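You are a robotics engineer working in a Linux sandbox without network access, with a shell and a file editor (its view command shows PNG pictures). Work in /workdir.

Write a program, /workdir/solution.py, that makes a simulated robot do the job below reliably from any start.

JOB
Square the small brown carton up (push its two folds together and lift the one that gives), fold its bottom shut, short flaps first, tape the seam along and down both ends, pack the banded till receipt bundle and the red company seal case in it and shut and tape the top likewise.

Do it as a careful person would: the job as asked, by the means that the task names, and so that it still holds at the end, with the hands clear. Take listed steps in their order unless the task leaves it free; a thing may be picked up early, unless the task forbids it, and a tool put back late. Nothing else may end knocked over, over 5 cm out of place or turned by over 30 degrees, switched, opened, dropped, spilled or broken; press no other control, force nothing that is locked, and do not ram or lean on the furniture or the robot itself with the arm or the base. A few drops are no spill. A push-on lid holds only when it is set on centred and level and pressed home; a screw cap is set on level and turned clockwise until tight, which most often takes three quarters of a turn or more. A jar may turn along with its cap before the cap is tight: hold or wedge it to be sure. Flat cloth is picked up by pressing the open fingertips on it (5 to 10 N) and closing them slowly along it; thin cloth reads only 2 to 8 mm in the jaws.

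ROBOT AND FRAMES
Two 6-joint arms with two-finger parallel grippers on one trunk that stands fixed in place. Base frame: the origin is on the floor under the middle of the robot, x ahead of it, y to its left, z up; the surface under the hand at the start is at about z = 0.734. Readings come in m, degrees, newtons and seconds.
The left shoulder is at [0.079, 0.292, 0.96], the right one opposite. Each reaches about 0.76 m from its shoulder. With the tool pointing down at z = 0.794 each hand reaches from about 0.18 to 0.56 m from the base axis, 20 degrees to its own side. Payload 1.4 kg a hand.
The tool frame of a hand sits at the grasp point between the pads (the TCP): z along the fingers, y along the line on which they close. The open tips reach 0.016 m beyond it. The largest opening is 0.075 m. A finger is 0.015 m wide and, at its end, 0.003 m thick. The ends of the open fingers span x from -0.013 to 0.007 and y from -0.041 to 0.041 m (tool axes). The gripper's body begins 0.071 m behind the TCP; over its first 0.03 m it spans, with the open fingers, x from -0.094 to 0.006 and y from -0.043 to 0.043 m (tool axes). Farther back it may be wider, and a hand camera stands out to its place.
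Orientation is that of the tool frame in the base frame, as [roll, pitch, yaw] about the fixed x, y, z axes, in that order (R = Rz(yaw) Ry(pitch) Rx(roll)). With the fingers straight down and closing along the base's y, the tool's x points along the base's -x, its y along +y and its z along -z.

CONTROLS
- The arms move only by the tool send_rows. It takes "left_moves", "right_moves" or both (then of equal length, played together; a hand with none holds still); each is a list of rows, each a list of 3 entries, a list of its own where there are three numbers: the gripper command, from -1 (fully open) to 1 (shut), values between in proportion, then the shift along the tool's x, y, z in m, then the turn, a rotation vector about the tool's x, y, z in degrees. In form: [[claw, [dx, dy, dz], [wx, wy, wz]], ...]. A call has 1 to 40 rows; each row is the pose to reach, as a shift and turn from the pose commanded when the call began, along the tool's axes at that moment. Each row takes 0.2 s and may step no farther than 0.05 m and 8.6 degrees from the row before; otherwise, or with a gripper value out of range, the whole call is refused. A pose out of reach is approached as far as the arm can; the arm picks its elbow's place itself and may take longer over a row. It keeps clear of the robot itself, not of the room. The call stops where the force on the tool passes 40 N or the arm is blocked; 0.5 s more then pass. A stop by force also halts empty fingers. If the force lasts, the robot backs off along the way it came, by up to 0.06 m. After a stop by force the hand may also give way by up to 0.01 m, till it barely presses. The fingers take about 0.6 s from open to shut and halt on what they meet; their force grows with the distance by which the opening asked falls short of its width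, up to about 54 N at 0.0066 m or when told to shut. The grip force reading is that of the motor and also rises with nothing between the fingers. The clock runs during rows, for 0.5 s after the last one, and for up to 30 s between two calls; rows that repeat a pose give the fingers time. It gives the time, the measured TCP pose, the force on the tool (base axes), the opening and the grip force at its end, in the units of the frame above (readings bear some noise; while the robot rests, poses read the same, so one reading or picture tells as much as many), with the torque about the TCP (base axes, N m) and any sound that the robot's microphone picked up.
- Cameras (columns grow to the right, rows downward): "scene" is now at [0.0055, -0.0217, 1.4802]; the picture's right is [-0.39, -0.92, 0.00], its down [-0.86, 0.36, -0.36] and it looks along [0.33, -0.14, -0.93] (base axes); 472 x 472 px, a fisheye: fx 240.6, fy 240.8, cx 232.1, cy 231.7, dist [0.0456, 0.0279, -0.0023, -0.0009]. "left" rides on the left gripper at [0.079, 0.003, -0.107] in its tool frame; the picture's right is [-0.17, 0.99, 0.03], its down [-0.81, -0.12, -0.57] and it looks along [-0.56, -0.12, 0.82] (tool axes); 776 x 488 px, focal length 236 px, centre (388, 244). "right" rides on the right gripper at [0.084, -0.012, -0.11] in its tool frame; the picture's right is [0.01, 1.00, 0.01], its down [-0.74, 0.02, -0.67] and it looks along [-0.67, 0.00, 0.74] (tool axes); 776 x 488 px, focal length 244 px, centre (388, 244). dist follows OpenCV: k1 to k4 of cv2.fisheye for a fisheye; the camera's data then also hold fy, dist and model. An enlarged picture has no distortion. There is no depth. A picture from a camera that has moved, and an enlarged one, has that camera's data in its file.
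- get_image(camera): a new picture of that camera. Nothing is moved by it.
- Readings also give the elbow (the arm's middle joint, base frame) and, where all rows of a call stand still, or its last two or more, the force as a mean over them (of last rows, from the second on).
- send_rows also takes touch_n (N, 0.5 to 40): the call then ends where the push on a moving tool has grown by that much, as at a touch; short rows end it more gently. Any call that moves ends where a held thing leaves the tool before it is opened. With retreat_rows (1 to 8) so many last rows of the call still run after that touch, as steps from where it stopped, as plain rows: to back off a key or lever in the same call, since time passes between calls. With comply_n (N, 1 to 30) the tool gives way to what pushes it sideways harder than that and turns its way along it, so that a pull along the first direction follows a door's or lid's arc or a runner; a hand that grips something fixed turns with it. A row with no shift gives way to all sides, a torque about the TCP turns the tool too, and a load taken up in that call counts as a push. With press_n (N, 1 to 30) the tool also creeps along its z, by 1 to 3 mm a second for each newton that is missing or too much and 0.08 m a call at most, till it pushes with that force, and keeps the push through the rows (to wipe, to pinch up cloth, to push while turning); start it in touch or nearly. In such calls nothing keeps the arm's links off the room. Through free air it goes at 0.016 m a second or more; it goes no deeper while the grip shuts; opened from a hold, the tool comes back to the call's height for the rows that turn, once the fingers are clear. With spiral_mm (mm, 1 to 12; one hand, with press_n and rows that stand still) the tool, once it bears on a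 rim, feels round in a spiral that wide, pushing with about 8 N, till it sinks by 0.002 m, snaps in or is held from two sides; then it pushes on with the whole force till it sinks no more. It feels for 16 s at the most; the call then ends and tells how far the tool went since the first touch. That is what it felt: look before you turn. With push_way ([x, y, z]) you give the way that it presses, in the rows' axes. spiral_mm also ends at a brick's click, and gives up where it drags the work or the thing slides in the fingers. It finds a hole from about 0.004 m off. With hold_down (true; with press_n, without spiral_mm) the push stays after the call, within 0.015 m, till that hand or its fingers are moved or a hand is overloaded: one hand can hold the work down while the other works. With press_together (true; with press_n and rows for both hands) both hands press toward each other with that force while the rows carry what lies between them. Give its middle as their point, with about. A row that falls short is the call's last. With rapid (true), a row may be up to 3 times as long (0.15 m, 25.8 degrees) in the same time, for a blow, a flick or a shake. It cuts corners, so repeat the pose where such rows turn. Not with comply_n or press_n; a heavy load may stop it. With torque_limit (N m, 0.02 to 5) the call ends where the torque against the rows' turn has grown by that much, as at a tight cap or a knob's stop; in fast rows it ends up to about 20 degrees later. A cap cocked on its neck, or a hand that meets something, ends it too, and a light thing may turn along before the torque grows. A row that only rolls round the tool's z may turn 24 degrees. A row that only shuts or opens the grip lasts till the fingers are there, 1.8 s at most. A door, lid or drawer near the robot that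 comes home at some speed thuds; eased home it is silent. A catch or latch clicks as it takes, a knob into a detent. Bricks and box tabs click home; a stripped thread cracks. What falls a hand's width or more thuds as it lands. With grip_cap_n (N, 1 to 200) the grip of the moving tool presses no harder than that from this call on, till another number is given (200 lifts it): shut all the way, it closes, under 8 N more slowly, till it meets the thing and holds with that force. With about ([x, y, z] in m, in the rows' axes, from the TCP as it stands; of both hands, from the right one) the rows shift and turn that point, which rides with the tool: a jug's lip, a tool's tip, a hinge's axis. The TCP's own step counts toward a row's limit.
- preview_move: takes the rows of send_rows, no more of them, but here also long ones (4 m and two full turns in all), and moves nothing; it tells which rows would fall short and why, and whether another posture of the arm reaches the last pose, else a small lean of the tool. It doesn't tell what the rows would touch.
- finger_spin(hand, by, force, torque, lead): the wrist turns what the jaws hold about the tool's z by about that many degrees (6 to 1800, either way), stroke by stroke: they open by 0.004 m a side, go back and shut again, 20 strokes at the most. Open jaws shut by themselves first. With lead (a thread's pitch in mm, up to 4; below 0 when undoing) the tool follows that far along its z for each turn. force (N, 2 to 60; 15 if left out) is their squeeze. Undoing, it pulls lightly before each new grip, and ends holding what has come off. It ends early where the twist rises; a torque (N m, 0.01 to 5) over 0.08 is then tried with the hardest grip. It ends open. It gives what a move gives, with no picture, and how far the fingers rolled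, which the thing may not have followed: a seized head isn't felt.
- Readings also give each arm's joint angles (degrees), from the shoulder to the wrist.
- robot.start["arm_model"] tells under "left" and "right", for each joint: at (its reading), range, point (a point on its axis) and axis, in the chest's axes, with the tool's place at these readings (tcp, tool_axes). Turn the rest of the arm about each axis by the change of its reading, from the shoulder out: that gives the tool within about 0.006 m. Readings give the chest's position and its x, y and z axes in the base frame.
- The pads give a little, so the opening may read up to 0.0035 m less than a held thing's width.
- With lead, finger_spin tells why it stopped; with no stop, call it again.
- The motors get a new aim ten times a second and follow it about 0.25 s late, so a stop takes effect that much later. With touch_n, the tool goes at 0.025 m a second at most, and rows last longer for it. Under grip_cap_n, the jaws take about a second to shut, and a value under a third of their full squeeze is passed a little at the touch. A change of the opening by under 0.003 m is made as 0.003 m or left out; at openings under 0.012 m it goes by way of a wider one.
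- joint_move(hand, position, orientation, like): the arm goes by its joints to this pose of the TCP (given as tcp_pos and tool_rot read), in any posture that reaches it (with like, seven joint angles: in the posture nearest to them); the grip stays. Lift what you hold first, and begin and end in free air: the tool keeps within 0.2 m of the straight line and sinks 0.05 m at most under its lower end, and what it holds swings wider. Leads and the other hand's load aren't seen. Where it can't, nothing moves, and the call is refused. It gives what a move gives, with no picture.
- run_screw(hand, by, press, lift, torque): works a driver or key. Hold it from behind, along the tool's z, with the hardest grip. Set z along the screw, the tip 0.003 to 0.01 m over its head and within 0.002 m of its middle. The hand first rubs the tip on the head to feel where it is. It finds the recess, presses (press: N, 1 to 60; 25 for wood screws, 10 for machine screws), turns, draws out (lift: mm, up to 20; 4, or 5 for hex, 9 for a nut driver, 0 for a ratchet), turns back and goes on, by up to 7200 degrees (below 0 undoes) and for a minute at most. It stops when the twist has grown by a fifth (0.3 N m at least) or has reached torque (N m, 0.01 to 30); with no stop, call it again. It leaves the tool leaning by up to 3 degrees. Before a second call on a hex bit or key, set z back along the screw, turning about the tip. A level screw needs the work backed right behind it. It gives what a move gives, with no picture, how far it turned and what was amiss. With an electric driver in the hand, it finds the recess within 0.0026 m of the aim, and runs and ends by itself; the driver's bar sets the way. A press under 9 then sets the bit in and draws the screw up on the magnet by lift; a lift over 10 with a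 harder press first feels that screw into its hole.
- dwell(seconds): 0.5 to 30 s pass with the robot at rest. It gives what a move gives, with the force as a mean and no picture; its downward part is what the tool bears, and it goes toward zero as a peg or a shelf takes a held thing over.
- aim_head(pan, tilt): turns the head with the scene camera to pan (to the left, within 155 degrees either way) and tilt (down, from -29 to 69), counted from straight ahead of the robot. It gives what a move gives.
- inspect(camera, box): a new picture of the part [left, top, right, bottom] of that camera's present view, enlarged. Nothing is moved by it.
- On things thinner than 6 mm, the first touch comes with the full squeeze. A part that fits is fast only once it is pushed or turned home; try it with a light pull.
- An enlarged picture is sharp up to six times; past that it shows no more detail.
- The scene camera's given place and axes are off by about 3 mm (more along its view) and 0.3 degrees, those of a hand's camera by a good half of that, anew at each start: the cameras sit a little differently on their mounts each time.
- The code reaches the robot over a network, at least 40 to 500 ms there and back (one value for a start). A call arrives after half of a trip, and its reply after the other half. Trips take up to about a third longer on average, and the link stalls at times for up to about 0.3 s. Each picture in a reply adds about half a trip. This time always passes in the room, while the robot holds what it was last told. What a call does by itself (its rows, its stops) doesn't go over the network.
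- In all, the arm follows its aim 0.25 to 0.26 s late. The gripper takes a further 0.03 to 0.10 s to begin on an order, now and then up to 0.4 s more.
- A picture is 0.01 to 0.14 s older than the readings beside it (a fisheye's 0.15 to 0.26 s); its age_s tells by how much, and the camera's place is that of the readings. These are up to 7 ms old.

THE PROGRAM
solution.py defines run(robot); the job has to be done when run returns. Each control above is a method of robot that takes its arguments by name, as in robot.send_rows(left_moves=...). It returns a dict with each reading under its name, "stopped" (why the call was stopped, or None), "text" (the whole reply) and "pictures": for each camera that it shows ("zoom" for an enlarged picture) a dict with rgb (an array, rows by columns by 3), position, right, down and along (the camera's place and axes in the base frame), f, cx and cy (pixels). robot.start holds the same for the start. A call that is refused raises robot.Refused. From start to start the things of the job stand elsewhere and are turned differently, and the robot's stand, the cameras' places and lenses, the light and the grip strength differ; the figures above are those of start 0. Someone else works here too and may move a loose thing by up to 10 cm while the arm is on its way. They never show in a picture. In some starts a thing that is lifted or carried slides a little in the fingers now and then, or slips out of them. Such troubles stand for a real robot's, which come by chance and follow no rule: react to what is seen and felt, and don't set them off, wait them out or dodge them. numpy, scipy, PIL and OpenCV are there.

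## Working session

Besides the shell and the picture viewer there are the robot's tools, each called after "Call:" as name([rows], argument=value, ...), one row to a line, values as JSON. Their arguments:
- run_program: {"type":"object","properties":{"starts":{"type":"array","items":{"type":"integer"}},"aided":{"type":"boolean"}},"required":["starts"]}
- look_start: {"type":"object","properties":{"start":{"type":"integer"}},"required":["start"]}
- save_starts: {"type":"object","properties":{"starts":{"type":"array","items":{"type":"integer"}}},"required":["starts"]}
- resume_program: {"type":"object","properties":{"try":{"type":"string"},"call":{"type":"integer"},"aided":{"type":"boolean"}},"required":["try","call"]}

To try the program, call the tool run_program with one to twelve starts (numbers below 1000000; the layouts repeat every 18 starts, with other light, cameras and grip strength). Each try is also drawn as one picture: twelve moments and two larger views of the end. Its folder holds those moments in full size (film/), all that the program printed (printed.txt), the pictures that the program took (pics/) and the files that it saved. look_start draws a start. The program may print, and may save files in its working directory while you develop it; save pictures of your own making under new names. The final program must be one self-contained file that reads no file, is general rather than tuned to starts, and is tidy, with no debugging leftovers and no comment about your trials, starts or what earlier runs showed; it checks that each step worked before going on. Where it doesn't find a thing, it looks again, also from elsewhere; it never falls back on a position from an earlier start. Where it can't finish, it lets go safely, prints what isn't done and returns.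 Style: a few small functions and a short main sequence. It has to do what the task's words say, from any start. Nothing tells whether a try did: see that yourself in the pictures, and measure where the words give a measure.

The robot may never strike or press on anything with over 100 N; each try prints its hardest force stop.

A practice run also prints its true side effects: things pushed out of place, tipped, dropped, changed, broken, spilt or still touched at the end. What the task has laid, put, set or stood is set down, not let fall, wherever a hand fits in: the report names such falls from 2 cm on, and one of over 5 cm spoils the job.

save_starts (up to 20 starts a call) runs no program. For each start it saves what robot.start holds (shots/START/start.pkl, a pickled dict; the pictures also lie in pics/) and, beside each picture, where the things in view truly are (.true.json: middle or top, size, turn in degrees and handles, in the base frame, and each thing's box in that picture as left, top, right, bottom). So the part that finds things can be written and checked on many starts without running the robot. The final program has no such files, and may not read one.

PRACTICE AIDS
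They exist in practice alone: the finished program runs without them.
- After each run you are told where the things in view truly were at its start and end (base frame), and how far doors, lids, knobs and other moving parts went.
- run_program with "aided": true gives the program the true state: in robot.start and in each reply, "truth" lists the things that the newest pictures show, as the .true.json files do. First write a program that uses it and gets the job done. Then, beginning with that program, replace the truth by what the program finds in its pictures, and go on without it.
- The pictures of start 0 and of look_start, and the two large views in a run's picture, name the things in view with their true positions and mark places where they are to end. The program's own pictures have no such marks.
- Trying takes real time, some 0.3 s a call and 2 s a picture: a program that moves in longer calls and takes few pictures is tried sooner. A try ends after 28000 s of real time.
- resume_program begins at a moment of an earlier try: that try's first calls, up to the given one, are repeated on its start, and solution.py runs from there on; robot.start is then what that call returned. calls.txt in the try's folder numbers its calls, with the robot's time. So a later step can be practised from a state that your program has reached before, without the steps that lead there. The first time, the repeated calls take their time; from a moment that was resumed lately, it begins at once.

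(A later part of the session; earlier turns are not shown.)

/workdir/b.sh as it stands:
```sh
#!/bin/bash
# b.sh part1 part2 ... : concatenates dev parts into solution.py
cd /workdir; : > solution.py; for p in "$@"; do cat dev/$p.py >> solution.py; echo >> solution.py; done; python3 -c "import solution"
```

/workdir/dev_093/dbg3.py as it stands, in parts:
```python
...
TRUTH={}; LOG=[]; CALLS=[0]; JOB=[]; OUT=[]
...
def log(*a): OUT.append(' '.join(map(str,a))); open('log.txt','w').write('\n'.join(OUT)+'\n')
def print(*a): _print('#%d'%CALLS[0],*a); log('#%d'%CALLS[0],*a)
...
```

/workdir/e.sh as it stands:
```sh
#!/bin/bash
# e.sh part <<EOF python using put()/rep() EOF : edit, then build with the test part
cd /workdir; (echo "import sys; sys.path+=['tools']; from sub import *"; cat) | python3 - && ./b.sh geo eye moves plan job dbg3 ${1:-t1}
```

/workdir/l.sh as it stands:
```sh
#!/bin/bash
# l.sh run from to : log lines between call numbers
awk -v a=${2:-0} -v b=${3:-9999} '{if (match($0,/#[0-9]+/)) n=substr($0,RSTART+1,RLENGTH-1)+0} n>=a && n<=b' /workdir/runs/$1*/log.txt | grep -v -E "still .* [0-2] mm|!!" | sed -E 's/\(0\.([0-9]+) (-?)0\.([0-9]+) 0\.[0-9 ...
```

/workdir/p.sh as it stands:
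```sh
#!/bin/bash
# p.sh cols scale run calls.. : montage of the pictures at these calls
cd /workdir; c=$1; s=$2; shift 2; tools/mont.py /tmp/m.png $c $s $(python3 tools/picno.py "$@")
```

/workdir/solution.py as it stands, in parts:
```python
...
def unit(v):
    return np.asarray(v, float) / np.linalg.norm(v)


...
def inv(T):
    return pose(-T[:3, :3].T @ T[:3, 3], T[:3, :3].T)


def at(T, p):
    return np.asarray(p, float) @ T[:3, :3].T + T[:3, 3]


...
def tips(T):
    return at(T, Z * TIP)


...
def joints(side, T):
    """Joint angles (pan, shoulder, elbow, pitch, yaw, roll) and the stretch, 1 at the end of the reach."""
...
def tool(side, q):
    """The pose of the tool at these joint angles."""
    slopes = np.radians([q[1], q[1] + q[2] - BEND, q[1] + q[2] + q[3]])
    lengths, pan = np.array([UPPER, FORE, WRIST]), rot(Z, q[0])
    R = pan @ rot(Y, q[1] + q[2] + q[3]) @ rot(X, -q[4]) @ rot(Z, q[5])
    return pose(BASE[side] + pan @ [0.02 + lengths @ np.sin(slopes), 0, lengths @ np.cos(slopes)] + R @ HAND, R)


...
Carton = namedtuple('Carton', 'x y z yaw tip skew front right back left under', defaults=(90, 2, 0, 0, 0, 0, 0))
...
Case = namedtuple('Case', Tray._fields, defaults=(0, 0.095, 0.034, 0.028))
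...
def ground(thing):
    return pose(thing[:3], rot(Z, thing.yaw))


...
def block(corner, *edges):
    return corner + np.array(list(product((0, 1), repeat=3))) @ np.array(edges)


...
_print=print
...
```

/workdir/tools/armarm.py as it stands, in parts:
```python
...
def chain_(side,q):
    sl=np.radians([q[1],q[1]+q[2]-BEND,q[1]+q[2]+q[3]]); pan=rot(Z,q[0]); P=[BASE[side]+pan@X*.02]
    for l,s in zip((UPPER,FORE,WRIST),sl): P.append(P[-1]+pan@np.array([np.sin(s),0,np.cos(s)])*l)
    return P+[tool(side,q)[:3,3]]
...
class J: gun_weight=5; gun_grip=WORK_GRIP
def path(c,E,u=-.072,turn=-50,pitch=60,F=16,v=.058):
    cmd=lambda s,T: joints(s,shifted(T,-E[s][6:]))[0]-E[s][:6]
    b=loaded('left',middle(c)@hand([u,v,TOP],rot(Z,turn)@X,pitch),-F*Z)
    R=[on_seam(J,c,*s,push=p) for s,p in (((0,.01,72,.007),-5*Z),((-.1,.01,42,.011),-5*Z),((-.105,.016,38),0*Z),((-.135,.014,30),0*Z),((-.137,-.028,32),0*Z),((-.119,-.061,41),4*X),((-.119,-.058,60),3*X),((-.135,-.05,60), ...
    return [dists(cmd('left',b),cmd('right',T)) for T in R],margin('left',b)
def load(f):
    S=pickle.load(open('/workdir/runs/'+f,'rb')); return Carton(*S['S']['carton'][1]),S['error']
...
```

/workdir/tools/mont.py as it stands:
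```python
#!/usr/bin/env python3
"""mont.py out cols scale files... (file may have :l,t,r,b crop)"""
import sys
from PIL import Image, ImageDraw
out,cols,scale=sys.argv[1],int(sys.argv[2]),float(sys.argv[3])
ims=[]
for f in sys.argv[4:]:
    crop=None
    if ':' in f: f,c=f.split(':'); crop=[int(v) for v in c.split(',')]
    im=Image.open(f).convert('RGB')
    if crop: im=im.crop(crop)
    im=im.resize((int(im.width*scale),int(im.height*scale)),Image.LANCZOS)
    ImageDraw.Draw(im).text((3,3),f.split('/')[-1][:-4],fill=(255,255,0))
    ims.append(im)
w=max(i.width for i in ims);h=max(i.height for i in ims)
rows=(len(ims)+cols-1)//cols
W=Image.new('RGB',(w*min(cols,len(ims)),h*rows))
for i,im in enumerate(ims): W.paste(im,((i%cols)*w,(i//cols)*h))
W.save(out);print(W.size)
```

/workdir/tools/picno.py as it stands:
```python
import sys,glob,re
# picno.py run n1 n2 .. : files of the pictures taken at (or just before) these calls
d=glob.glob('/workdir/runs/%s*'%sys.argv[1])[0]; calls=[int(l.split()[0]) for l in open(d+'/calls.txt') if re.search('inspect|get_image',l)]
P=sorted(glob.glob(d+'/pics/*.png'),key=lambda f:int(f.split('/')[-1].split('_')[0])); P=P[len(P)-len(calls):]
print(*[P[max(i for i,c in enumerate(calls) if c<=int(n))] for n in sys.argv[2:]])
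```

View /tmp/m.png

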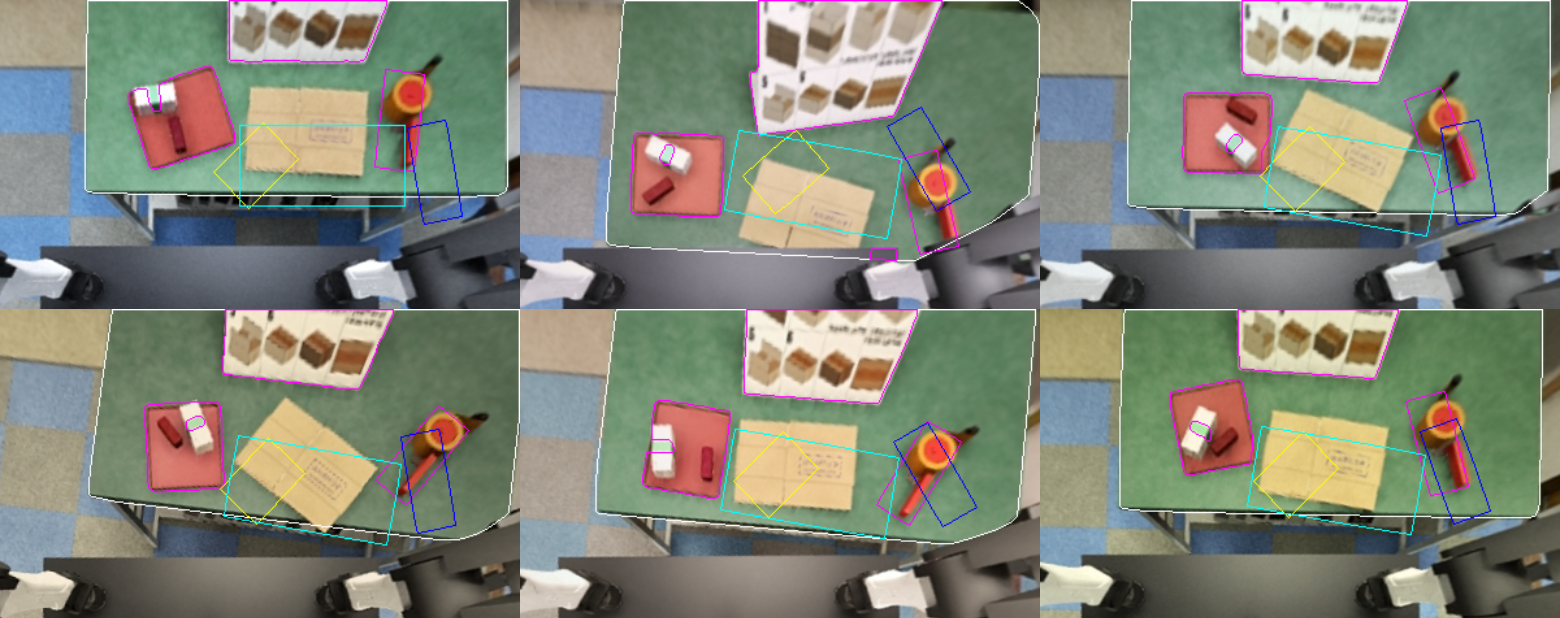

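```bash
cd /workdir && grep -h -o -E "#[0-9]+ \w+: the \w+ has been moved" -r runs/*/printed.txt -H | sed 's#runs/##; s#/printed.txt##' | tail -30; grep -H -E "^#[0-9]+ \w+: stopped.*left the tool" runs/*/printed.txt | sed 's#runs/##; s#/printed.txt##' | cut -c1-70; ./l.sh 094_start15 0 135 | grep -v weight | cut -c1-110 | tail -22
```

```text
076_start12:#252 pack: the carton has been moved
076_start12:#274 pack: the carton has been moved
076_start12:#296 pack: the carton has been moved
076_start8:#261 pack: the carton has been moved
076_start8:#283 pack: the carton has been moved
076_start8:#305 pack: the carton has been moved
068_start12:#218 use_gun: stopped in row 15 (left hand): the held thin
068_start4:#253 use_gun: stopped in row 10 (left hand): the held thing
068_start8:#208 use_gun: stopped in row 14 (left hand): the held thing
069_start8:#228 use_gun: stopped in row 14 (left hand): the held thing
076_start12:#318 pack: stopped in row 5 (left hand): the held thing le
091_start6:#292 bring_near: stopped in row 7 (left hand): the held thi
094_start7:#209 use_gun: stopped in row 4 (right hand): the held thing
 #67 see 0.83 (534 -575 14) | 
 #68 see 1.00 (479 -222 -100 90 2 0 0 0 0 0) | 
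 place 1 (445 -130 -47)
 place 4 (425 -220 -100)
 place 3 (450 -630 20)
 #69 see 0.85 (534 -574 14) | 
 #82 see 0.91 (446 -628 21) | 
=== #82 t=178 1 square_up
 #83 see 1.00 (479 -222 -100 90 2 0 0 0 0 0) | 
 #88 see 1.00 (454 -220 -92 90 2 0 0 0 0 0) | 
 #93 see 0.99 (440 -223 -102 90 2 0 0 0 0 0) | 
 square 13 [-191. -8. -3.] [164. -6. 53.] span 360 lag 33
 square 15 [-191. -7. -3.] [163. -8. 55.] span 358 lag 37
 square 17 [-190. -8. -3.] [157. -12. 56.] span 352 lag 38
 #105 see 0.86 (444 -230 -105 90 56 0 0 0 0 0) | RW=55 [ 0.444 -0.23 0.795] y-105.0 t0
=== #105 t=245 2 stand
 #106 see 0.86 (444 -230 -105 90 56 0 0 0 0 0) | RW=55 [ 0.444 -0.23 0.795] y-105.0 t0
 #116 see 0.84 (448 -146 -41 0 53 0 0 -8 0 0) | 
=== #116 t=274 3 make_true
 #117 see 0.84 (448 -146 -41 0 52 0 0 -8 1 0) | 
 #127 see 0.88 (441 -127 -46 0 88 1 0 -8 1 0) | 
=== #127 t=306 4 fold_shut
```

```bash
cd /workdir && python3 - <<'E'
import glob,re,pickle,numpy as np,json,os
for d in sorted(glob.glob('runs/0[89]*_start*')):
    if not os.path.exists(d+'/D.pkl'): continue
    s=d.split('start')[1]; T={}
    for f in glob.glob('shots/%s/pics/*.true.json'%s):
        D=json.load(open(f)); T.update({t['name']:t for t in (D if isinstance(D,list) else D['things'])})
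    T2=pickle.load(open(d+'/D.pkl','rb'))['truth']; T['c']=T.get('small brown carton'); o=[]
    for n in ('c','red tape gun','banded till receipt bundle','red company seal case','outgoing goods tray'):
        if T.get(n) and n in T2:
            e=np.linalg.norm(np.subtract(T[n]['centre'],T2[n]['centre']))
            if e>.003: o.append('calib %s %.0f'%(n,e*1e3))
    seen=set()
    for l in open(d+'/log.txt'):
        m=re.match(r' #(\d+) see (\S+) \(([^)]*)\) \| (\(.*\))',l)
        if m:
            t=m[3].split(); n='red tape gun' if len(t)==4 else 'red company seal case' if float(t[4])<.11 else 'banded till receipt bundle'
            if n not in seen and (n in T or n in T2) and (len(t)>4 or int(m[1])<72):
                seen.add(n); e=np.linalg.norm(np.subtract(eval(m[4])[0],(T.get(n) or T2[n])['centre']))
                if e>.003: o.append('%s %.0f'%(n[:8],e*1e3))
    if o: print(d[5:],o)
E
```

```text
087_start17 ['banded t 7', 'red comp 9']
091_start17 ['banded t 22', 'red comp 26']
091_start6 ['banded t 37', 'red comp 24']
094_start13 ['banded t 9', 'red comp 24']
```

```bash
cd /workdir && ./e.sh all <<'E'
rep('dbg3',"for t in r['truth']}; TRUTH.update(s.fresh)","""for t in r['truth']}
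            for n in ('outgoing goods tray','carton leaflet'):
                if n in s.fresh:
                    if n in TRUTH and np.linalg.norm(d:=np.subtract(s.fresh[n]['centre'],TRUTH[n]['centre']))>.003: print('PUSHED',n[-7:],(d*1e3).round(),s.fresh[n]['yaw']-TRUTH[n]['yaw'],'since',TRUTH[n]['n'])
                    s.fresh[n]['n']=CALLS[0]
            TRUTH.update(s.fresh)""")
E
```

```text
(no output)
```

Call:
run_program(starts=[24,35,31,25,16,20], aided=true)

```text
start 24: the program ran to its end; ended at 1293 s after 532 calls; force stops 0; side effects: none; picture: runs/095_start24/film.png
truly, at the start (base frame, m): small brown carton middle [0.521, -0.214, 0.738], turned -116.0 degrees; banded till receipt bundle middle [0.489, 0.04, 0.76], turned 49.0 degrees; small brown carton inside top [0.48, -0.195, 0.815], turned -116.0 degrees; red company seal case middle [0.599, 0.024, 0.754], turned -120.0 degrees; small brown carton back bottom flap middle [0.376, -0.311, 0.747], turned to 0.0 degrees (shut 90.0, open 0.0); small brown carton right bottom flap middle [0.366, -0.34, 0.741], turned to -0.0 degrees (shut 90.0, open 0.0); small brown carton back wall middle [0.456, -0.349, 0.747], turned to 178.0 degrees (shut 90.0, open 0.0); small brown carton front bottom flap middle [0.441, -0.176, 0.738], turned to 0.0 degrees (shut 90.0, open 0.0); small brown carton left bottom flap middle [0.457, -0.15, 0.744], turned to 0.0 degrees (shut 90.0, open 0.0); small brown carton left wall middle [0.534, -0.187, 0.744], turned to 2.0 degrees (shut 90.0, open 0.0); small brown carton back top flap middle [0.536, -0.388, 0.747], turned to 0.0 degrees (shut 90.0, open 0.0); small brown carton front top flap middle [0.601, -0.253, 0.738],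 turned to 0.0 degrees (shut 90.0, open 0.0); small brown carton left top flap middle [0.61, -0.224, 0.744], turned to 0.0 degrees (shut 90.0, open 0.0); red tape gun middle [0.524, -0.588, 0.765], turned 19.0 degrees; outgoing goods tray middle [0.541, 0.069, 0.742], turned -91.0 degrees; carton leaflet middle [0.806, -0.193, 0.869], turned -94.0 degrees
truly, at the end (base frame, m): small brown carton middle [0.49, -0.109, 0.789], turned -45.0 degrees; red company seal case middle [0.433, -0.166, 0.794], turned 46.0 degrees
truly, parts that move: small brown carton back bottom flap turns from 90 (shut) to 0 (open) degrees: 0 at the start, -14.9 to 90.6 on the way, 90.1 at the end; small brown carton right bottom flap turns from 90 (shut) to 0 (open) degrees: -0 at the start, -0 to 164.9 on the way, 91 at the end; small brown carton back wall turns from 90 (shut) to 0 (open) degrees: 178 at the start, 45.2 to 178 on the way, 92.6 at the end; small brown carton front bottom flap turns from 90 (shut) to 0 (open) degrees: 0 at the start, -5.1 to 90.4 on the way, 90.1 at the end; small brown carton left bottom flap turns from 90 (shut) to 0 (open) degrees: 0 at the start, -0.4 to 162.7 on the way, 90.7 at the end; small brown carton left wall turns from 90 (shut) to 0 (open) degrees: 2 at the start, 2 to 134.8 on the way, 87.4 at the end; small brown carton back top flap turns from 90 (shut) to 0 (open) degrees: 0 at the start, -0.9 to 90.4 on the way, 90.3 at the end; small brown carton front top flap turns from 90 (shut) to 0 (open) degrees: 0 at the start, -14.7 to 90.5 on the way, 90.4 at the end
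#79   !! ["right hand out of reach, approached as far as the arm can: row 1 (row 1: the arm can't take that pose from this posture; short by 0.0 m and 3.0 degrees)"] ['carry_gun:1253', 'set_gun:907', 'grip:259']
#124 PUSHED ds tray [34. 33.  0.] -15.0 since 123
#245   !! ["right hand out of reach, approached as far as the arm can: row 1 (row 1: the arm can't take that pose from this posture; short by 0.0 m and 3.0 degrees)"] ['use_gun:1338', 'set_gun:907', 'grip:259']
#292 PUSHED ds tray [-5.  2.  0.] 0.0 since 291
#306 pack: the left hand does not hold what it should
#352 PUSHED ds tray [1. 3. 0.] -1.0 since 351
#354 pack: the carton has been moved
#508   !! ["right hand out of reach, approached as far as the arm can: row 1 (row 1: the arm can't take that pose from this posture; short by 0.0 m and 3.0 degrees)"] ['use_gun:1338', 'set_gun:907', 'grip:259']
#532 OK

start 35: the program ran to its end; ended at 1237 s after 478 calls; force stops 0; side effects: none; picture: runs/095_start35/film.png
truly, at the start (base frame, m): small brown carton middle [0.518, -0.227, 0.735], turned -129.0 degrees; banded till receipt bundle middle [0.57, 0.044, 0.758], turned 22.0 degrees; small brown carton inside top [0.483, -0.199, 0.812], turned -129.0 degrees; red company seal case middle [0.563, 0.125, 0.751], turned -142.0 degrees; small brown carton back bottom flap middle [0.354, -0.287, 0.745], turned to 0.0 degrees (shut 90.0, open 0.0); small brown carton back wall middle [0.423, -0.343, 0.745], turned to 178.0 degrees (shut 90.0, open 0.0); small brown carton front bottom flap middle [0.449, -0.171, 0.735], turned to 0.0 degrees (shut 90.0, open 0.0); small brown carton left bottom flap middle [0.471, -0.15, 0.742], turned to 0.0 degrees (shut 90.0, open 0.0);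 small brown carton left wall middle [0.537, -0.204, 0.742], turned to 2.0 degrees (shut 90.0, open 0.0); small brown carton back top flap middle [0.492, -0.399, 0.745], turned to 0.0 degrees (shut 90.0, open 0.0); small brown carton front top flap middle [0.587, -0.283, 0.735], turned to 0.0 degrees (shut 90.0, open 0.0); small brown carton left top flap middle [0.603, -0.257, 0.742], turned to 0.0 degrees (shut 90.0, open 0.0); outgoing goods tray middle [0.527, 0.083, 0.739], turned 3.0 degrees
truly, at the end (base frame, m): small brown carton middle [0.468, -0.094, 0.786], turned -45.0 degrees; red company seal case middle [0.408, -0.147, 0.791], turned -134.0 degrees
truly, parts that move: small brown carton back bottom flap turns from 90 (shut) to 0 (open) degrees: 0 at the start, -13.6 to 90.5 on the way, 90.1 at the end; small brown carton back wall turns from 90 (shut) to 0 (open) degrees: 178 at the start, 50.6 to 178 on the way, 92.5 at the end; small brown carton front bottom flap turns from 90 (shut) to 0 (open) degrees: 0 at the start, -5.4 to 90.4 on the way, 90.1 at the end; small brown carton left bottom flap turns from 90 (shut) to 0 (open) degrees: 0 at the start, 0 to 163.7 on the way, 89.7 at the end; small brown carton left wall turns from 90 (shut) to 0 (open) degrees: 2 at the start, 2 to 129.4 on the way, 87.5 at the end; small brown carton back top flap turns from 90 (shut) to 0 (open) degrees: 0 at the start, -0.9 to 90.4 on the way, 90.4 at the end; small brown carton front top flap turns from 90 (shut) to 0 (open) degrees: 0 at the start, -14.8 to 90.5 on the way, 90.4 at the end; small brown carton left top flap turns from 90 (shut) to 0 (open) degrees: 0 at the start, -1.4 to 163.4 on the way, 95.7 at the end
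#122 PUSHED ds tray [14. 29.  0.] -10.0 since 121
#478 OK

start 31: the program ran to its end; ended at 1207 s after 438 calls; force stops 0; side effects: none; picture: runs/095_start31/film.png
truly, at the start (base frame, m): small brown carton middle [0.501, -0.122, 0.74], turned -102.0 degrees; banded till receipt bundle middle [0.462, 0.118, 0.762], turned 135.0 degrees; small brown carton inside top [0.458, -0.113, 0.817], turned -102.0 degrees; red company seal case middle [0.538, 0.187, 0.755], turned -95.0 degrees; small brown carton back bottom flap middle [0.382, -0.249, 0.749], turned to 0.0 degrees (shut 90.0, open 0.0); small brown carton right bottom flap middle [0.38, -0.28, 0.743], turned to -0.0 degrees (shut 90.0, open 0.0); small brown carton front bottom flap middle [0.415, -0.103, 0.74], turned to 0.0 degrees (shut 90.0, open 0.0); small brown carton back wall middle [0.469, -0.269, 0.749], turned to 178.0 degrees (shut 90.0, open 0.0); small brown carton left bottom flap middle [0.425, -0.074, 0.747], turned to 0.0 degrees (shut 90.0, open 0.0); small brown carton left wall middle [0.508, -0.093, 0.747], turned to 2.0 degrees (shut 90.0, open 0.0); small brown carton back top flap middle [0.556, -0.288, 0.749], turned to 0.0 degrees (shut 90.0, open 0.0); small brown carton front top flap middle [0.588, -0.141, 0.74], turned to 0.0 degrees (shut 90.0, open 0.0); small brown carton left top flap middle [0.591, -0.111, 0.747], turned to 0.0 degrees (shut 90.0, open 0.0); outgoing goods tray middle [0.482, 0.189, 0.744], turned -61.0 degrees; red tape gun middle [0.592, -0.464, 0.767], turned -10.0 degrees
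truly, at the end (base frame, m): small brown carton middle [0.487, -0.087, 0.791], turned -45.0 degrees; red company seal case middle [0.429, -0.14, 0.806], turned -133.0 degrees
truly, parts that move: small brown carton back bottom flap turns from 90 (shut) to 0 (open) degrees: 0 at the start, -14.1 to 90.7 on the way, 90.1 at the end; small brown carton right bottom flap turns from 90 (shut) to 0 (open) degrees: -0 at the start, -0 to 163.4 on the way, 92.6 at the end; small brown carton front bottom flap turns from 90 (shut) to 0 (open) degrees: 0 at the start, -4.3 to 90.4 on the way, 90 at the end; small brown carton back wall turns from 90 (shut) to 0 (open) degrees: 178 at the start, 45.2 to 178 on the way, 92.6 at the end; small brown carton left bottom flap turns from 90 (shut) to 0 (open) degrees: 0 at the start, 0 to 163.4 on the way, 91.5 at the end; small brown carton left wall turns from 90 (shut) to 0 (open) degrees: 2 at the start, 2 to 134.8 on the way, 87.4 at the end; small brown carton back top flap turns from 90 (shut) to 0 (open) degrees: 0 at the start, -1.4 to 90.5 on the way, 90.4 at the end; small brown carton front top flap turns from 90 (shut) to 0 (open) degrees: 0 at the start, -13.8 to 90.5 on the way, 90.4 at the end
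#438 OK

start 25: the program ran to its end; ended at 1170 s after 456 calls; force stops 0; side effects: none; picture: runs/095_start25/film.png
truly, at the start (base frame, m): small brown carton middle [0.475, -0.127, 0.725], turned -95.0 degrees; banded till receipt bundle middle [0.497, 0.194, 0.749], turned 0.0 degrees; small brown carton inside top [0.431, -0.123, 0.802], turned -95.0 degrees; red company seal case middle [0.465, 0.065, 0.741], turned 178.0 degrees; red tape gun middle [0.444, -0.584, 0.752], turned -33.0 degrees; small brown carton back bottom flap middle [0.374, -0.269, 0.734], turned to 0.0 degrees (shut 90.0, open 0.0); small brown carton back wall middle [0.462, -0.276, 0.734], turned to 178.0 degrees (shut 90.0, open 0.0)
truly, at the end (base frame, m): small brown carton middle [0.487, -0.088, 0.776], turned -43.0 degrees; red company seal case middle [0.42, -0.149, 0.785], turned -137.0 degrees
truly, parts that move: small brown carton back bottom flap turns from 90 (shut) to 0 (open) degrees: 0 at the start, -13.1 to 90.4 on the way, 90.1 at the end; small brown carton back wall turns from 90 (shut) to 0 (open) degrees: 178 at the start, 45.3 to 178 on the way, 92.6 at the end; small brown carton front bottom flap turns from 90 (shut) to 0 (open) degrees: 0 at the start, -2.2 to 90.4 on the way, 90.1 at the end; small brown carton left bottom flap turns from 90 (shut) to 0 (open) degrees: 0 at the start, -0.1 to 161.9 on the way, 90.9 at the end; small brown carton left wall turns from 90 (shut) to 0 (open) degrees: 2 at the start, 2 to 134.7 on the way, 87.4 at the end; small brown carton left top flap turns from 90 (shut) to 0 (open) degrees: 0 at the start, -1.4 to 162.4 on the way, 95.4 at the end; small brown carton front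 top flap turns from 90 (shut) to 0 (open) degrees: 0 at the start, -13.3 to 90.4 on the way, 90.4 at the end; small brown carton back top flap turns from 90 (shut) to 0 (open) degrees: 0 at the start, -2 to 90.4 on the way, 90.4 at the end
#456 OK

start 16: the program ran to its end; ended at 1085 s after 447 calls; force stops 0; side effects: none; picture: runs/095_start16/film.png
truly, at the start (base frame, m): small brown carton middle [0.387, -0.13, 0.74], turned -79.0 degrees; banded till receipt bundle middle [0.37, 0.154, 0.764], turned -89.0 degrees; small brown carton inside top [0.343, -0.139, 0.817], turned -79.0 degrees; red company seal case middle [0.463, 0.125, 0.755], turned 166.0 degrees; small brown carton left bottom flap middle [0.298, -0.118, 0.746], turned to 0.0 degrees (shut 90.0, open 0.0); small brown carton front bottom flap middle [0.3, -0.148, 0.74], turned to 0.0 degrees (shut 90.0, open 0.0); small brown carton back bottom flap middle [0.33, -0.295, 0.749], turned to 0.0 degrees (shut 90.0, open 0.0); small brown carton left wall middle [0.381, -0.101, 0.746], turned to 2.0 degrees (shut 90.0, open 0.0); small brown carton back wall middle [0.417, -0.277, 0.749], turned to 178.0 degrees (shut 90.0, open 0.0); small brown carton left top flap middle [0.464, -0.084, 0.746], turned to 0.0 degrees (shut 90.0, open 0.0); small brown carton front top flap middle [0.474, -0.113, 0.74], turned to 0.0 degrees (shut 90.0, open 0.0); small brown carton back top flap middle [0.504, -0.26, 0.749], turned to 0.0 degrees (shut 90.0, open 0.0); outgoing goods tray middle [0.406, 0.19, 0.744], turned -84.0 degrees; carton leaflet middle [0.686, -0.171, 0.871], turned -96.0 degrees
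truly, at the end (base frame, m): small brown carton middle [0.482, -0.09, 0.791], turned -45.0 degrees; red company seal case middle [0.417, -0.151, 0.798], turned -141.0 degrees; red tape gun middle [0.434, -0.577, 0.767], turned -46.0 degrees
truly, parts that move: small brown carton left bottom flap turns from 90 (shut) to 0 (open) degrees: 0 at the start, 0 to 162.8 on the way, 89.7 at the end; small brown carton front bottom flap turns from 90 (shut) to 0 (open) degrees: 0 at the start, -7.6 to 90.4 on the way, 90.1 at the end; small brown carton back bottom flap turns from 90 (shut) to 0 (open) degrees: 0 at the start, -13.6 to 90.5 on the way, 90.1 at the end; small brown carton left wall turns from 90 (shut) to 0 (open) degrees: 2 at the start, 2 to 128.9 on the way, 87.4 at the end; small brown carton back wall turns from 90 (shut) to 0 (open) degrees: 178 at the start, 51.1 to 178 on the way, 92.6 at the end; small brown carton left top flap turns from 90 (shut) to 0 (open) degrees: 0 at the start, -1.4 to 163 on the way, 94.7 at the end; small brown carton front top flap turns from 90 (shut) to 0 (open) degrees: 0 at the start, -14 to 90.4 on the way, 90.3 at the end; small brown carton back top flap turns from 90 (shut) to 0 (open) degrees: 0 at the start, -1.3 to 90.4 on the way, 90.4 at the end
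#101 PUSHED leaflet [ 8. -3.  0.] -2.0 since 100
#442   !! ["right hand out of reach, approached as far as the arm can: row 1 (row 1: the arm can't take that pose from this posture; short by 0.0 m and 3.0 degrees)"] ['carry_gun:1253', 'set_gun:907', 'grip:259']
#447 OK

start 20: the program ran to its end; ended at 1501 s after 560 calls; force stops 0; side effects: none; picture: runs/095_start20/film.png
truly, at the start (base frame, m): small brown carton middle [0.314, -0.157, 0.734], turned -108.0 degrees; banded till receipt bundle middle [0.46, 0.186, 0.756], turned -115.0 degrees; small brown carton inside top [0.271, -0.144, 0.81], turned -108.0 degrees; red company seal case middle [0.357, 0.219, 0.75], turned 125.0 degrees; small brown carton left wall middle [0.323, -0.129, 0.74], turned to 2.0 degrees (shut 90.0, open 0.0); small brown carton left bottom flap middle [0.242, -0.103, 0.74], turned to 0.0 degrees (shut 90.0, open 0.0); small brown carton front bottom flap middle [0.229, -0.131, 0.734], turned to 0.0 degrees (shut 90.0, open 0.0); small brown carton left top flap middle [0.404, -0.154, 0.74], turned to 0.0 degrees (shut 90.0, open 0.0); small brown carton front top flap middle [0.399, -0.184, 0.734], turned to 0.0 degrees (shut 90.0, open 0.0); outgoing goods tray middle [0.411, 0.165, 0.738], turned 88.0 degrees; small brown carton back wall middle [0.269, -0.3, 0.743], turned to 178.0 degrees (shut 90.0, open 0.0); small brown carton back bottom flap middle [0.184, -0.274, 0.743], turned to 0.0 degrees (shut 90.0, open 0.0); small brown carton back top flap middle [0.353, -0.327, 0.743], turned to 0.0 degrees (shut 90.0, open 0.0); carton leaflet middle [0.661, -0.278, 0.865], turned -82.0 degrees
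truly, at the end (base frame, m): small brown carton middle [0.476, -0.088, 0.784], turned -44.0 degrees; red tape gun middle [0.33, -0.605, 0.761], turned 12.0 degrees
truly, parts that move: small brown carton left wall turns from 90 (shut) to 0 (open) degrees: 2 at the start, 2 to 128.9 on the way, 87.4 at the end; small brown carton left bottom flap turns from 90 (shut) to 0 (open) degrees: 0 at the start, 0 to 162.8 on the way, 92.3 at the end; small brown carton front bottom flap turns from 90 (shut) to 0 (open) degrees: 0 at the start, -6.7 to 90.4 on the way, 90.2 at the end; small brown carton left top flap turns from 90 (shut) to 0 (open) degrees: 0 at the start, -1.4 to 163.7 on the way, 96.3 at the end; small brown carton front top flap turns from 90 (shut) to 0 (open) degrees: 0 at the start, -13.5 to 90.5 on the way, 90.5 at the end; small brown carton back wall turns from 90 (shut) to 0 (open) degrees: 178 at the start, 51.1 to 178 on the way, 92.6 at the end; small brown carton back bottom flap turns from 90 (shut) to 0 (open) degrees: 0 at the start, -13.7 to 90.6 on the way, 90.2 at the end; small brown carton back top flap turns from 90 (shut) to 0 (open) degrees: 0 at the start, -0.7 to 90.5 on the way, 90.4 at the end
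#98   !! ['stops so far: 1', 'stopped in row 7 (right hand): the arm was blocked (forearm on something outside); the commanded pose is now the measured one'] ['attempt:1180', 'square:750', 'move:246']
#100 square: stopped in row 7 (right hand): the arm was blocked (forearm on something outside); the commanded pose is now the measured one
#118 PUSHED leaflet [ 5. -2.  0.] -1.0 since 117
#560 OK
```

```bash
cd /workdir; grep place runs/095_start{24,35,16,20}/log.txt | sed 's#runs/095_##; s#/log.txt##' | head -14; ./l.sh 095_start24 100 135 | grep -v square| cut -c1-110; sed -n '114,126p' runs/095_start24/calls.txt | tr '\n' ';'; ./p.sh 4 0.65 095_start24 113 115 123 126; cp /tmp/m.png /tmp/m1.png; ./l.sh 095_start20 80 125 | cut -c1-110; sed -n 750p solution.py
```

```text
start24: place 1 (0.430 -0.160 0.733 -45)
start24: place 3 (0.400 -0.270 0.733 -100)
start24: place 2 (0.420 -0.670 0.733 10)
start24: place 6 (0.380 0.250 0.733 0)
start35: place 0 (0.420 -0.150 0.732 -45)
start35: place 3 (0.400 -0.270 0.732 -100)
start35: place 2 (0.420 -0.670 0.732 10)
start35: place 4 (0.430 0.300 0.732 0)
start35: place 4 (0.430 0.300 0.732 0)
start16: place 3 (0.420 -0.140 0.739 -45)
start16: place 5 (0.420 -0.190 0.739 -100)
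start16: place 4 (0.440 -0.620 0.739 30)
start20: place -0 (0.420 -0.140 0.730 -45)
start20: place 1 (0.390 -0.210 0.730 -100)
 #107 see 0.79 (424 -279 -108 90 56 0 0 0 0 0) | RW=55 [ 0.43 -0.281 0.801] y-108.0 t0
=== #107 t=259 2 stand
 #108 see 0.81 (424 -279 -108 90 56 0 0 0 0 0) | RW=55 [ 0.43 -0.281 0.801] y-108.0 t0
 #118 see 0.86 (433 -177 -41 0 56 2 -0 -10 0 0) | 
=== #118 t=289 3 make_true
 #119 see 0.86 (433 -177 -41 0 56 1 -0 -10 1 0) | 
#124 PUSHED ds tray [34. 33. 0.] -15.0 since 123
 #129 see 0.78 (428 -159 -44 0 87 2 -0 -10 1 0) | 
=== #129 t=321 4 fold_shut
114 279.5 s send_rows;115 281.1 s send_rows;116 282.8 s send_rows;117 288.9 s send_rows;118 289.1 s inspect;119 289.7 s inspect;120 296.0 s send_rows;121 296.2 s inspect;122 298.5 s send_rows;123 300.2 s send_rows;124 309.0 s send_rows;125 312.1 s send_rows;126 313.9 s send_rows;(1224, 306)
 #82 see 0.90 (458 -607 31) | 
=== #82 t=199 1 square_up
 #83 see 0.71 (288 -230 -107 90 2 0 0 0 0 0) | BW=178 [ 0.291 -0.228 0.738] y-108.0 t0
 #88 see 1.00 (359 -210 -80 90 2 0 0 0 0 0) | BW=178 [ 0.362 -0.208 0.738] y-80.0 t0
 #93 see 1.00 (405 -209 -94 90 2 0 0 0 0 0) | 
#100 square: stopped in row 7 (right hand): the arm was blocked (forearm on something outside); the commanded 
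 #109 see 1.00 (405 -196 -94 90 2 0 0 0 0 0) | 
 square 13 [-196. -6. -2.] [160. -11. 55.] span 361 lag 29
 square 15 [-196. -6. -2.] [159. -13. 56.] span 359 lag 34
 square 17 [-195. -6. -2.] [153. -16. 59.] span 354 lag 34
#118 PUSHED leaflet [ 5. -2. 0.] -1.0 since 117
 #121 see 0.76 (408 -202 -96 90 58 0 0 0 0 0) | RW=57 [ 0.41 -0.202 0.798] y-96.0 t0
=== #121 t=303 2 stand
 #122 see 0.79 (408 -202 -96 90 58 0 0 0 0 0) | RW=57 [ 0.41 -0.202 0.798] y-96.0 t0
    job.move(way('left', (0, 7, 5, 0.01)), way('right', (0, 13, 4.5, -0.008)), speed=0.04)
```

View /tmp/m1.png

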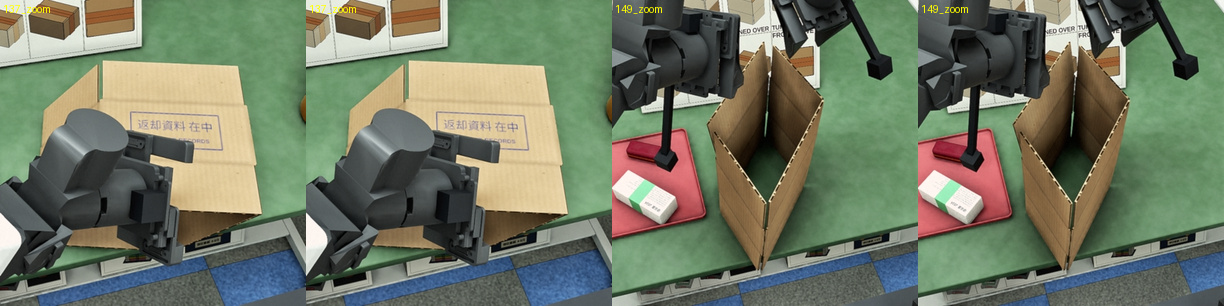

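```bash
cd /workdir && python3 - <<'E'
import sys; sys.path[:0]=['/workdir','/workdir/tools']
from armarm import *
from solution import _print
for r,a,b in (('095_start20',96,98),('095_start20',112,120),('095_start16',99,103)):
  for L in pickle.load(open('/workdir/runs/%s/J.pkl'%r,'rb')):
    if a<=L[0]<=b and L[1]=='right' and L[0] not in (115,116,112): q=joints('right',L[10])[0]; P=chain_('right',q); _print(L[0],q.round(),'sent',L[3].round(),'J4',P[2],'wr',P[3],'tcp',P[4])
E
./p.sh 3 0.8 095_start20 95 111 121
```

```text
96 [-38.  59.  87.  54.  50. -38.] sent [-39.  59.  87.  53.  53. -40.] J4 [ 0.399 -0.568  0.928] wr [ 0.378 -0.552  0.859] tcp [ 0.386 -0.418  0.752]
97 [-38.  60.  87.  54.  50. -38.] sent [-39.  61.  86.  51.  50. -40.] J4 [ 0.399 -0.569  0.92 ] wr [ 0.379 -0.553  0.851] tcp [ 0.387 -0.42   0.743]
113 [-37.  58.  92.  49.  50. -35.] sent [-38.  58.  92.  46.  51. -37.] J4 [ 0.393 -0.555  0.921] wr [ 0.375 -0.541  0.851] tcp [ 0.384 -0.408  0.742]
114 [-35.  56.  98.  45.  52. -31.] sent [-32.  56. 100.  47.  58. -31.] J4 [ 0.388 -0.527  0.912] wr [ 0.368 -0.513  0.842] tcp [ 0.373 -0.373  0.742]
117 [-33.  48.  99.  53.  53. -30.] sent [-31.  48. 102.  58.  61. -30.] J4 [ 0.394 -0.517  0.963] wr [ 0.373 -0.503  0.894] tcp [ 0.373 -0.36   0.798]
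118 [ -8.  20. 123.  21.  52.  12.] sent [ -8.  20. 124.  19.  51.  10.] J4 [ 0.364 -0.344  1.05 ] wr [ 0.384 -0.347  0.979] tcp [ 0.389 -0.211  0.874]
119 [-35.  33.  89.  73.  52. -30.] sent [-36.  30.  89.  73.  53. -33.] J4 [ 0.392 -0.528  1.105] wr [ 0.377 -0.518  1.033] tcp [ 0.388 -0.384  0.926]
120 [-70. -11. 100.  80.  -0.   0.] sent [-72. -12. 100.  80.   1.  -1.] J4 [ 0.134 -0.502  1.281] wr [ 0.139 -0.515  1.209] tcp [ 0.134 -0.503  1.037]
99 [-32.  45. 101.  47.  53. -21.] sent [-31.  45. 101.  49.  59. -20.] J4 [ 0.394 -0.506  0.973] wr [ 0.379 -0.497  0.901] tcp [ 0.388 -0.356  0.802]
100 [-32.  45. 101.  47.  53. -21.] sent [-30.  45. 102.  50.  60. -19.] J4 [ 0.394 -0.505  0.973] wr [ 0.379 -0.496  0.901] tcp [ 0.385 -0.355  0.803]
101 [ -6.  24. 115.  20.  51.  20.] sent [ -7.  25. 118.  17.  48.  20.] J4 [ 0.391 -0.336  1.056] wr [ 0.417 -0.339  0.987] tcp [ 0.426 -0.201  0.886]
102 [-33.  31.  90.  69.  52. -21.] sent [-35.  28.  90.  69.  52. -22.] J4 [ 0.393 -0.516  1.114] wr [ 0.383 -0.509  1.041] tcp [ 0.397 -0.375  0.934]
103 [-70. -11. 100.  80.  -1.   0.] sent [-73. -12. 101.  78.   0.   0.] J4 [ 0.135 -0.502  1.282] wr [ 0.14  -0.515  1.209] tcp [ 0.134 -0.504  1.038]
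(1131, 377)
```

View /tmp/m.png

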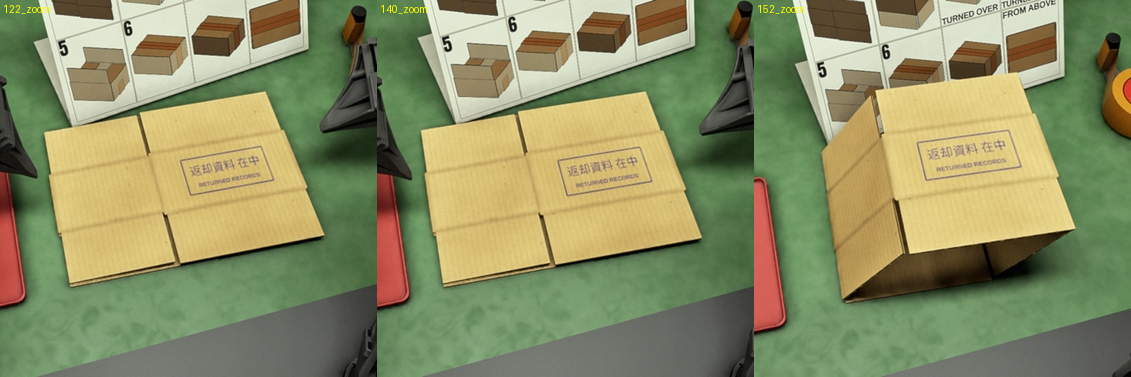

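```bash
cd /workdir && cat > tools/motor.py <<'E'
import sys; sys.path[:0]=['/workdir','/workdir/tools']
from armarm import *
from solution import _print
def low(side,T):
    P=chain_(side,joints(side,T)[0]); d=unit(P[3]-P[2]); return (P[3]+.09*d)[2]-.035*np.hypot(*d[:2])
if __name__=='__main__':
  for d in sorted(sum((glob.glob('runs/%s*'%a) for a in sys.argv[1:]),[])):
    J=pickle.load(open(d+'/J.pkl','rb')); z=pickle.load(open(d+'/P.pkl','rb'))['carton'][2]
    R=[L for L in J if L[1]=='right' and L[6][-2]=='square']; Lf=[L for L in J if L[1]=='left' and L[6][-2]=='square']
    m=min((low(L[1],L[10]),L[1][0],L[6][-2]) for L in J if L[6][-2]!='square')
    _print(d[5:],[round((low('right',L[10])-z)*1e3) for L in R[:4]],'lean',[round(np.degrees(np.arccos(-L[10][2,2]))) for L in R[:4]],'left',round((min(low('left',L[10]) for L in Lf)-z)*1e3),'other %.0f'%((m[0]-z)*1e3),*m[1:],re.findall(r'square (\d+)',open(d+'/log.txt').read())[-1])
E
python3 tools/motor.py 094 095; grep -A12 "^98 " runs/095_start20/calls.txt | head -3
```

```text
094_start10 [30, 23, 15, 65] lean [52, 51, 54, 54] left 20 other 68 r take 19
094_start13 [31, 24, 18, 66] lean [52, 51, 54, 53] left 38 other 68 r take 17
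094_start14 [29, 20, 14, 64] lean [52, 51, 54, 54] left 23 other 68 r take 19
094_start15 [35, 26, 18, 67] lean [52, 52, 54, 54] left 23 other 65 r take 17
094_start3 [36, 27, 19, 68] lean [52, 52, 54, 54] left 20 other 67 r lift_gun 17
094_start5 [29, 24, 17, 67] lean [52, 52, 54, 54] left 19 other 69 r take 17
094_start7 [32, 25, 15, 67] lean [52, 51, 54, 54] left 28 other 68 r take 17
094_start9 [35, 27, 19, 67] lean [52, 52, 55, 54] left 18 other 67 r set_gun 17
095_start16 [31, 25, 17, 67] lean [52, 52, 55, 54] left 22 other 69 r set_gun 15
095_start20 [33, 25, 30, 24] lean [53, 53, 53, 53] left 19 other 21 r let_go 17
095_start24 [29, 26, 18, 66] lean [55, 54, 56, 55] left 24 other 66 r lift_gun 17
095_start25 [32, 26, 18, 66] lean [52, 51, 54, 54] left 21 other 68 r take 19
095_start31 [31, 25, 20, 64] lean [52, 52, 53, 53] left 14 other 68 r take 17
095_start35 [31, 26, 19, 68] lean [53, 53, 55, 54] left 24 other 66 r take 17
98 245.2 s send_rows
99 246.4 s joint_move
100 247.4 s joint_move
```

```bash
cd /workdir && ./l.sh 095_start24 276 385 | cut -c1-140 | grep -v -E "see .* 0 90 |lane"| sed -E 's/ F\[.*//'; grep -E "item|tips" runs/095_start31/log.txt | tail -4| cut -c1-140; ./p.sh 5 0.55 095_start24 296 304 353 361 375
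```

```text
 #280 see 0.89 (511 098 28 0.115 0.051 0.041) | ([0.52, 0.097, 0.76], 28.0, 0)
 place 6 (380 250 0)
 #284 still 0.60 7 mm 0
 #289 hand 0.89 (511 099 28 0.114 0.051 0.041) [-0. 1. 0.] l e[0 0 2]
#292 PUSHED ds tray [-5. 2. 0.] 0.0 since 291
 #299 see 0.92 (377 247 -0 0.117 0.050 0.041) | ([0.385, 0.246, 0.756], 0.0, 0)
 #304 hand 0.85 (376 248 -0 0.118 0.052 0.041) [-0. 2. 0.] l e[ 2 -2 -1]
#306 pack: the left hand does not hold what it should
 item ('banded', array([-390., 313., 12.]), 43.0, 0) ('red co', array([-24., 275., 10.]), 90.0, 0)
 #319 see 0.92 (378 336 -3 0.117 0.050 0.041) | ([0.387, 0.335, 0.756], -3.0, 0)
 #324 hand 0.85 (378 340 -3 0.118 0.052 0.041) [-0. 4. 0.] l e[ 3 0 -1]
 item ('banded', array([ 4., -4., 16.]), 92.0, 0) ('red co', array([-24., 275., 10.]), 90.0, 0)
 #338 see 0.79 (602 046 44 0.097 0.034 0.028) | ([0.614, 0.045, 0.754], -136.0, 0)
 #346 hand 0.91 (608 050 224 0.090 0.029 0.027) [-8. 1. 0.] l e[-2 -1 1]
 #351 still 0.71 6 mm 1
#352 PUSHED ds tray [1. 3. 0.] -1.0 since 351
 #353 still 0.95 37 mm 16
#354 pack: the carton has been moved
 item ('banded', array([ 5., -81., -29.]), 92.0, 0) ('red co', array([-72., 153., -35.]), 109.0, 0)
 #367 see 0.71 (606 043 45 0.096 0.034 0.028) | ([0.618, 0.042, 0.754], -134.0, 0)
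 #384 hand 0.95 (612 048 225 0.091 0.029 0.027) [-7. 1. 0.] l e[-1 -1 1]
  item ('banded', array([  5., -12.,  22.]), 94.0, 90) ('red co', array([-151.,  308.,    9.]), 130.0, 0)
  item ('banded', array([  4., -11.,  22.]), 94.0, 90) ('red co', array([ 2.,  1., 61.]), 89.0, 0)
   tips [-98. -22.  13.] [ 95. -24.  13.] aim [-95. -22.  14.] lead [-2. -0. -1.] [0. 1. 0.]
   tips [-24.  24.  52.] [-22. -25.  56.] aim [-22.  27.  53.] lead [ 1.  0. -0.] [1. 1. 0.]
(2130, 268)
```

View /tmp/m.png

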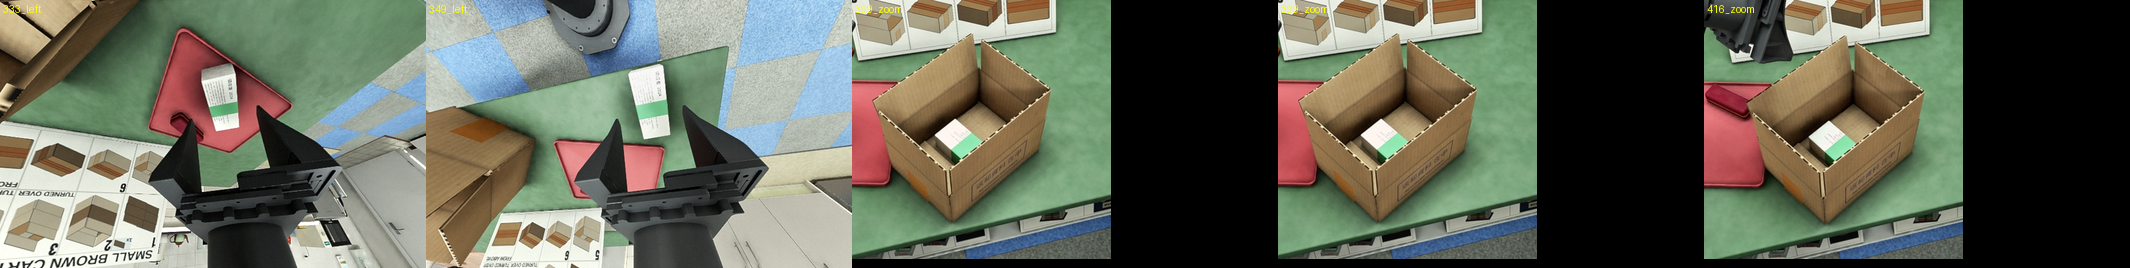

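```bash
cd /workdir && python3 - <<'E'
import sys; sys.path[:0]=['/workdir','/workdir/tools']
from armarm import *
from solution import _print
J={L[0]:L for L in pickle.load(open('/workdir/runs/095_start24/J.pkl','rb')) if L[1]=='left'}
c=Carton(.428,-.16,.733,-45,0,90,under=90); G=inv(ground(c))
for n in (347,349,350,352): _print(n,J[n][6][-2],joints('left',J[n][9])[0].round(),((J[n][10]-J[n][9])[:3,3]*1e3).round(),'op %.1f'%(J[n][8]*1e3))
item=Case(.608,.05,.737,224); rel=at(inv(J[347][9]),at(ground(item),block([-.5,-.5,0],X,Y,Z)*item[4:]))
for q in np.linspace(joints('left',J[349][9])[0],joints('left',J[350][9])[0],7):
    T=G@tool('left',q); P=at(T,rel); _print('item',(P[P[:,2].argmin()]*1e3).round(),'cam',(at(T,[.084,0,-.122])*1e3).round(),'tip',(tips(T)*1e3).round())
E
./p.sh 3 0.7 095_start24 339 351 353
```

```text
347 pick_up [-27.  65.  63.  26.   2. 107.] [1. 1. 5.] op 64.5
349 pack [-27.  38.  64.  47.   2. 107.] [-1.  1. -4.] op 33.9
350 swing [-47.  41.  58.  47.  -9. -91.] [ 0.  1. -2.] op 33.9
352 swing [-27.  38.  64.  47.   2. 107.] [-2.  2. -9.] op 33.9
item [-69. 216. 217.] cam [-124.  347.  362.] tip [-52. 291. 229.]
item [-76. 258. 201.] cam [-164.  304.  322.] tip [-55. 250. 216.]
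item [-53. 217. 188.] cam [-191.  230.  288.] tip [-56. 196. 205.]
item [-55. 149. 179.] cam [-196.  136.  274.] tip [-51. 136. 202.]
item [-47.  76. 182.] cam [-178.   40.  286.] tip [-40.  74. 207.]
item [-31.   9. 197.] cam [-140.  -38.  320.] tip [-25.  18. 221.]
item [-10. -47. 219.] cam [-90. -85. 365.] tip [ -7. -28. 238.]
(990, 330)
```

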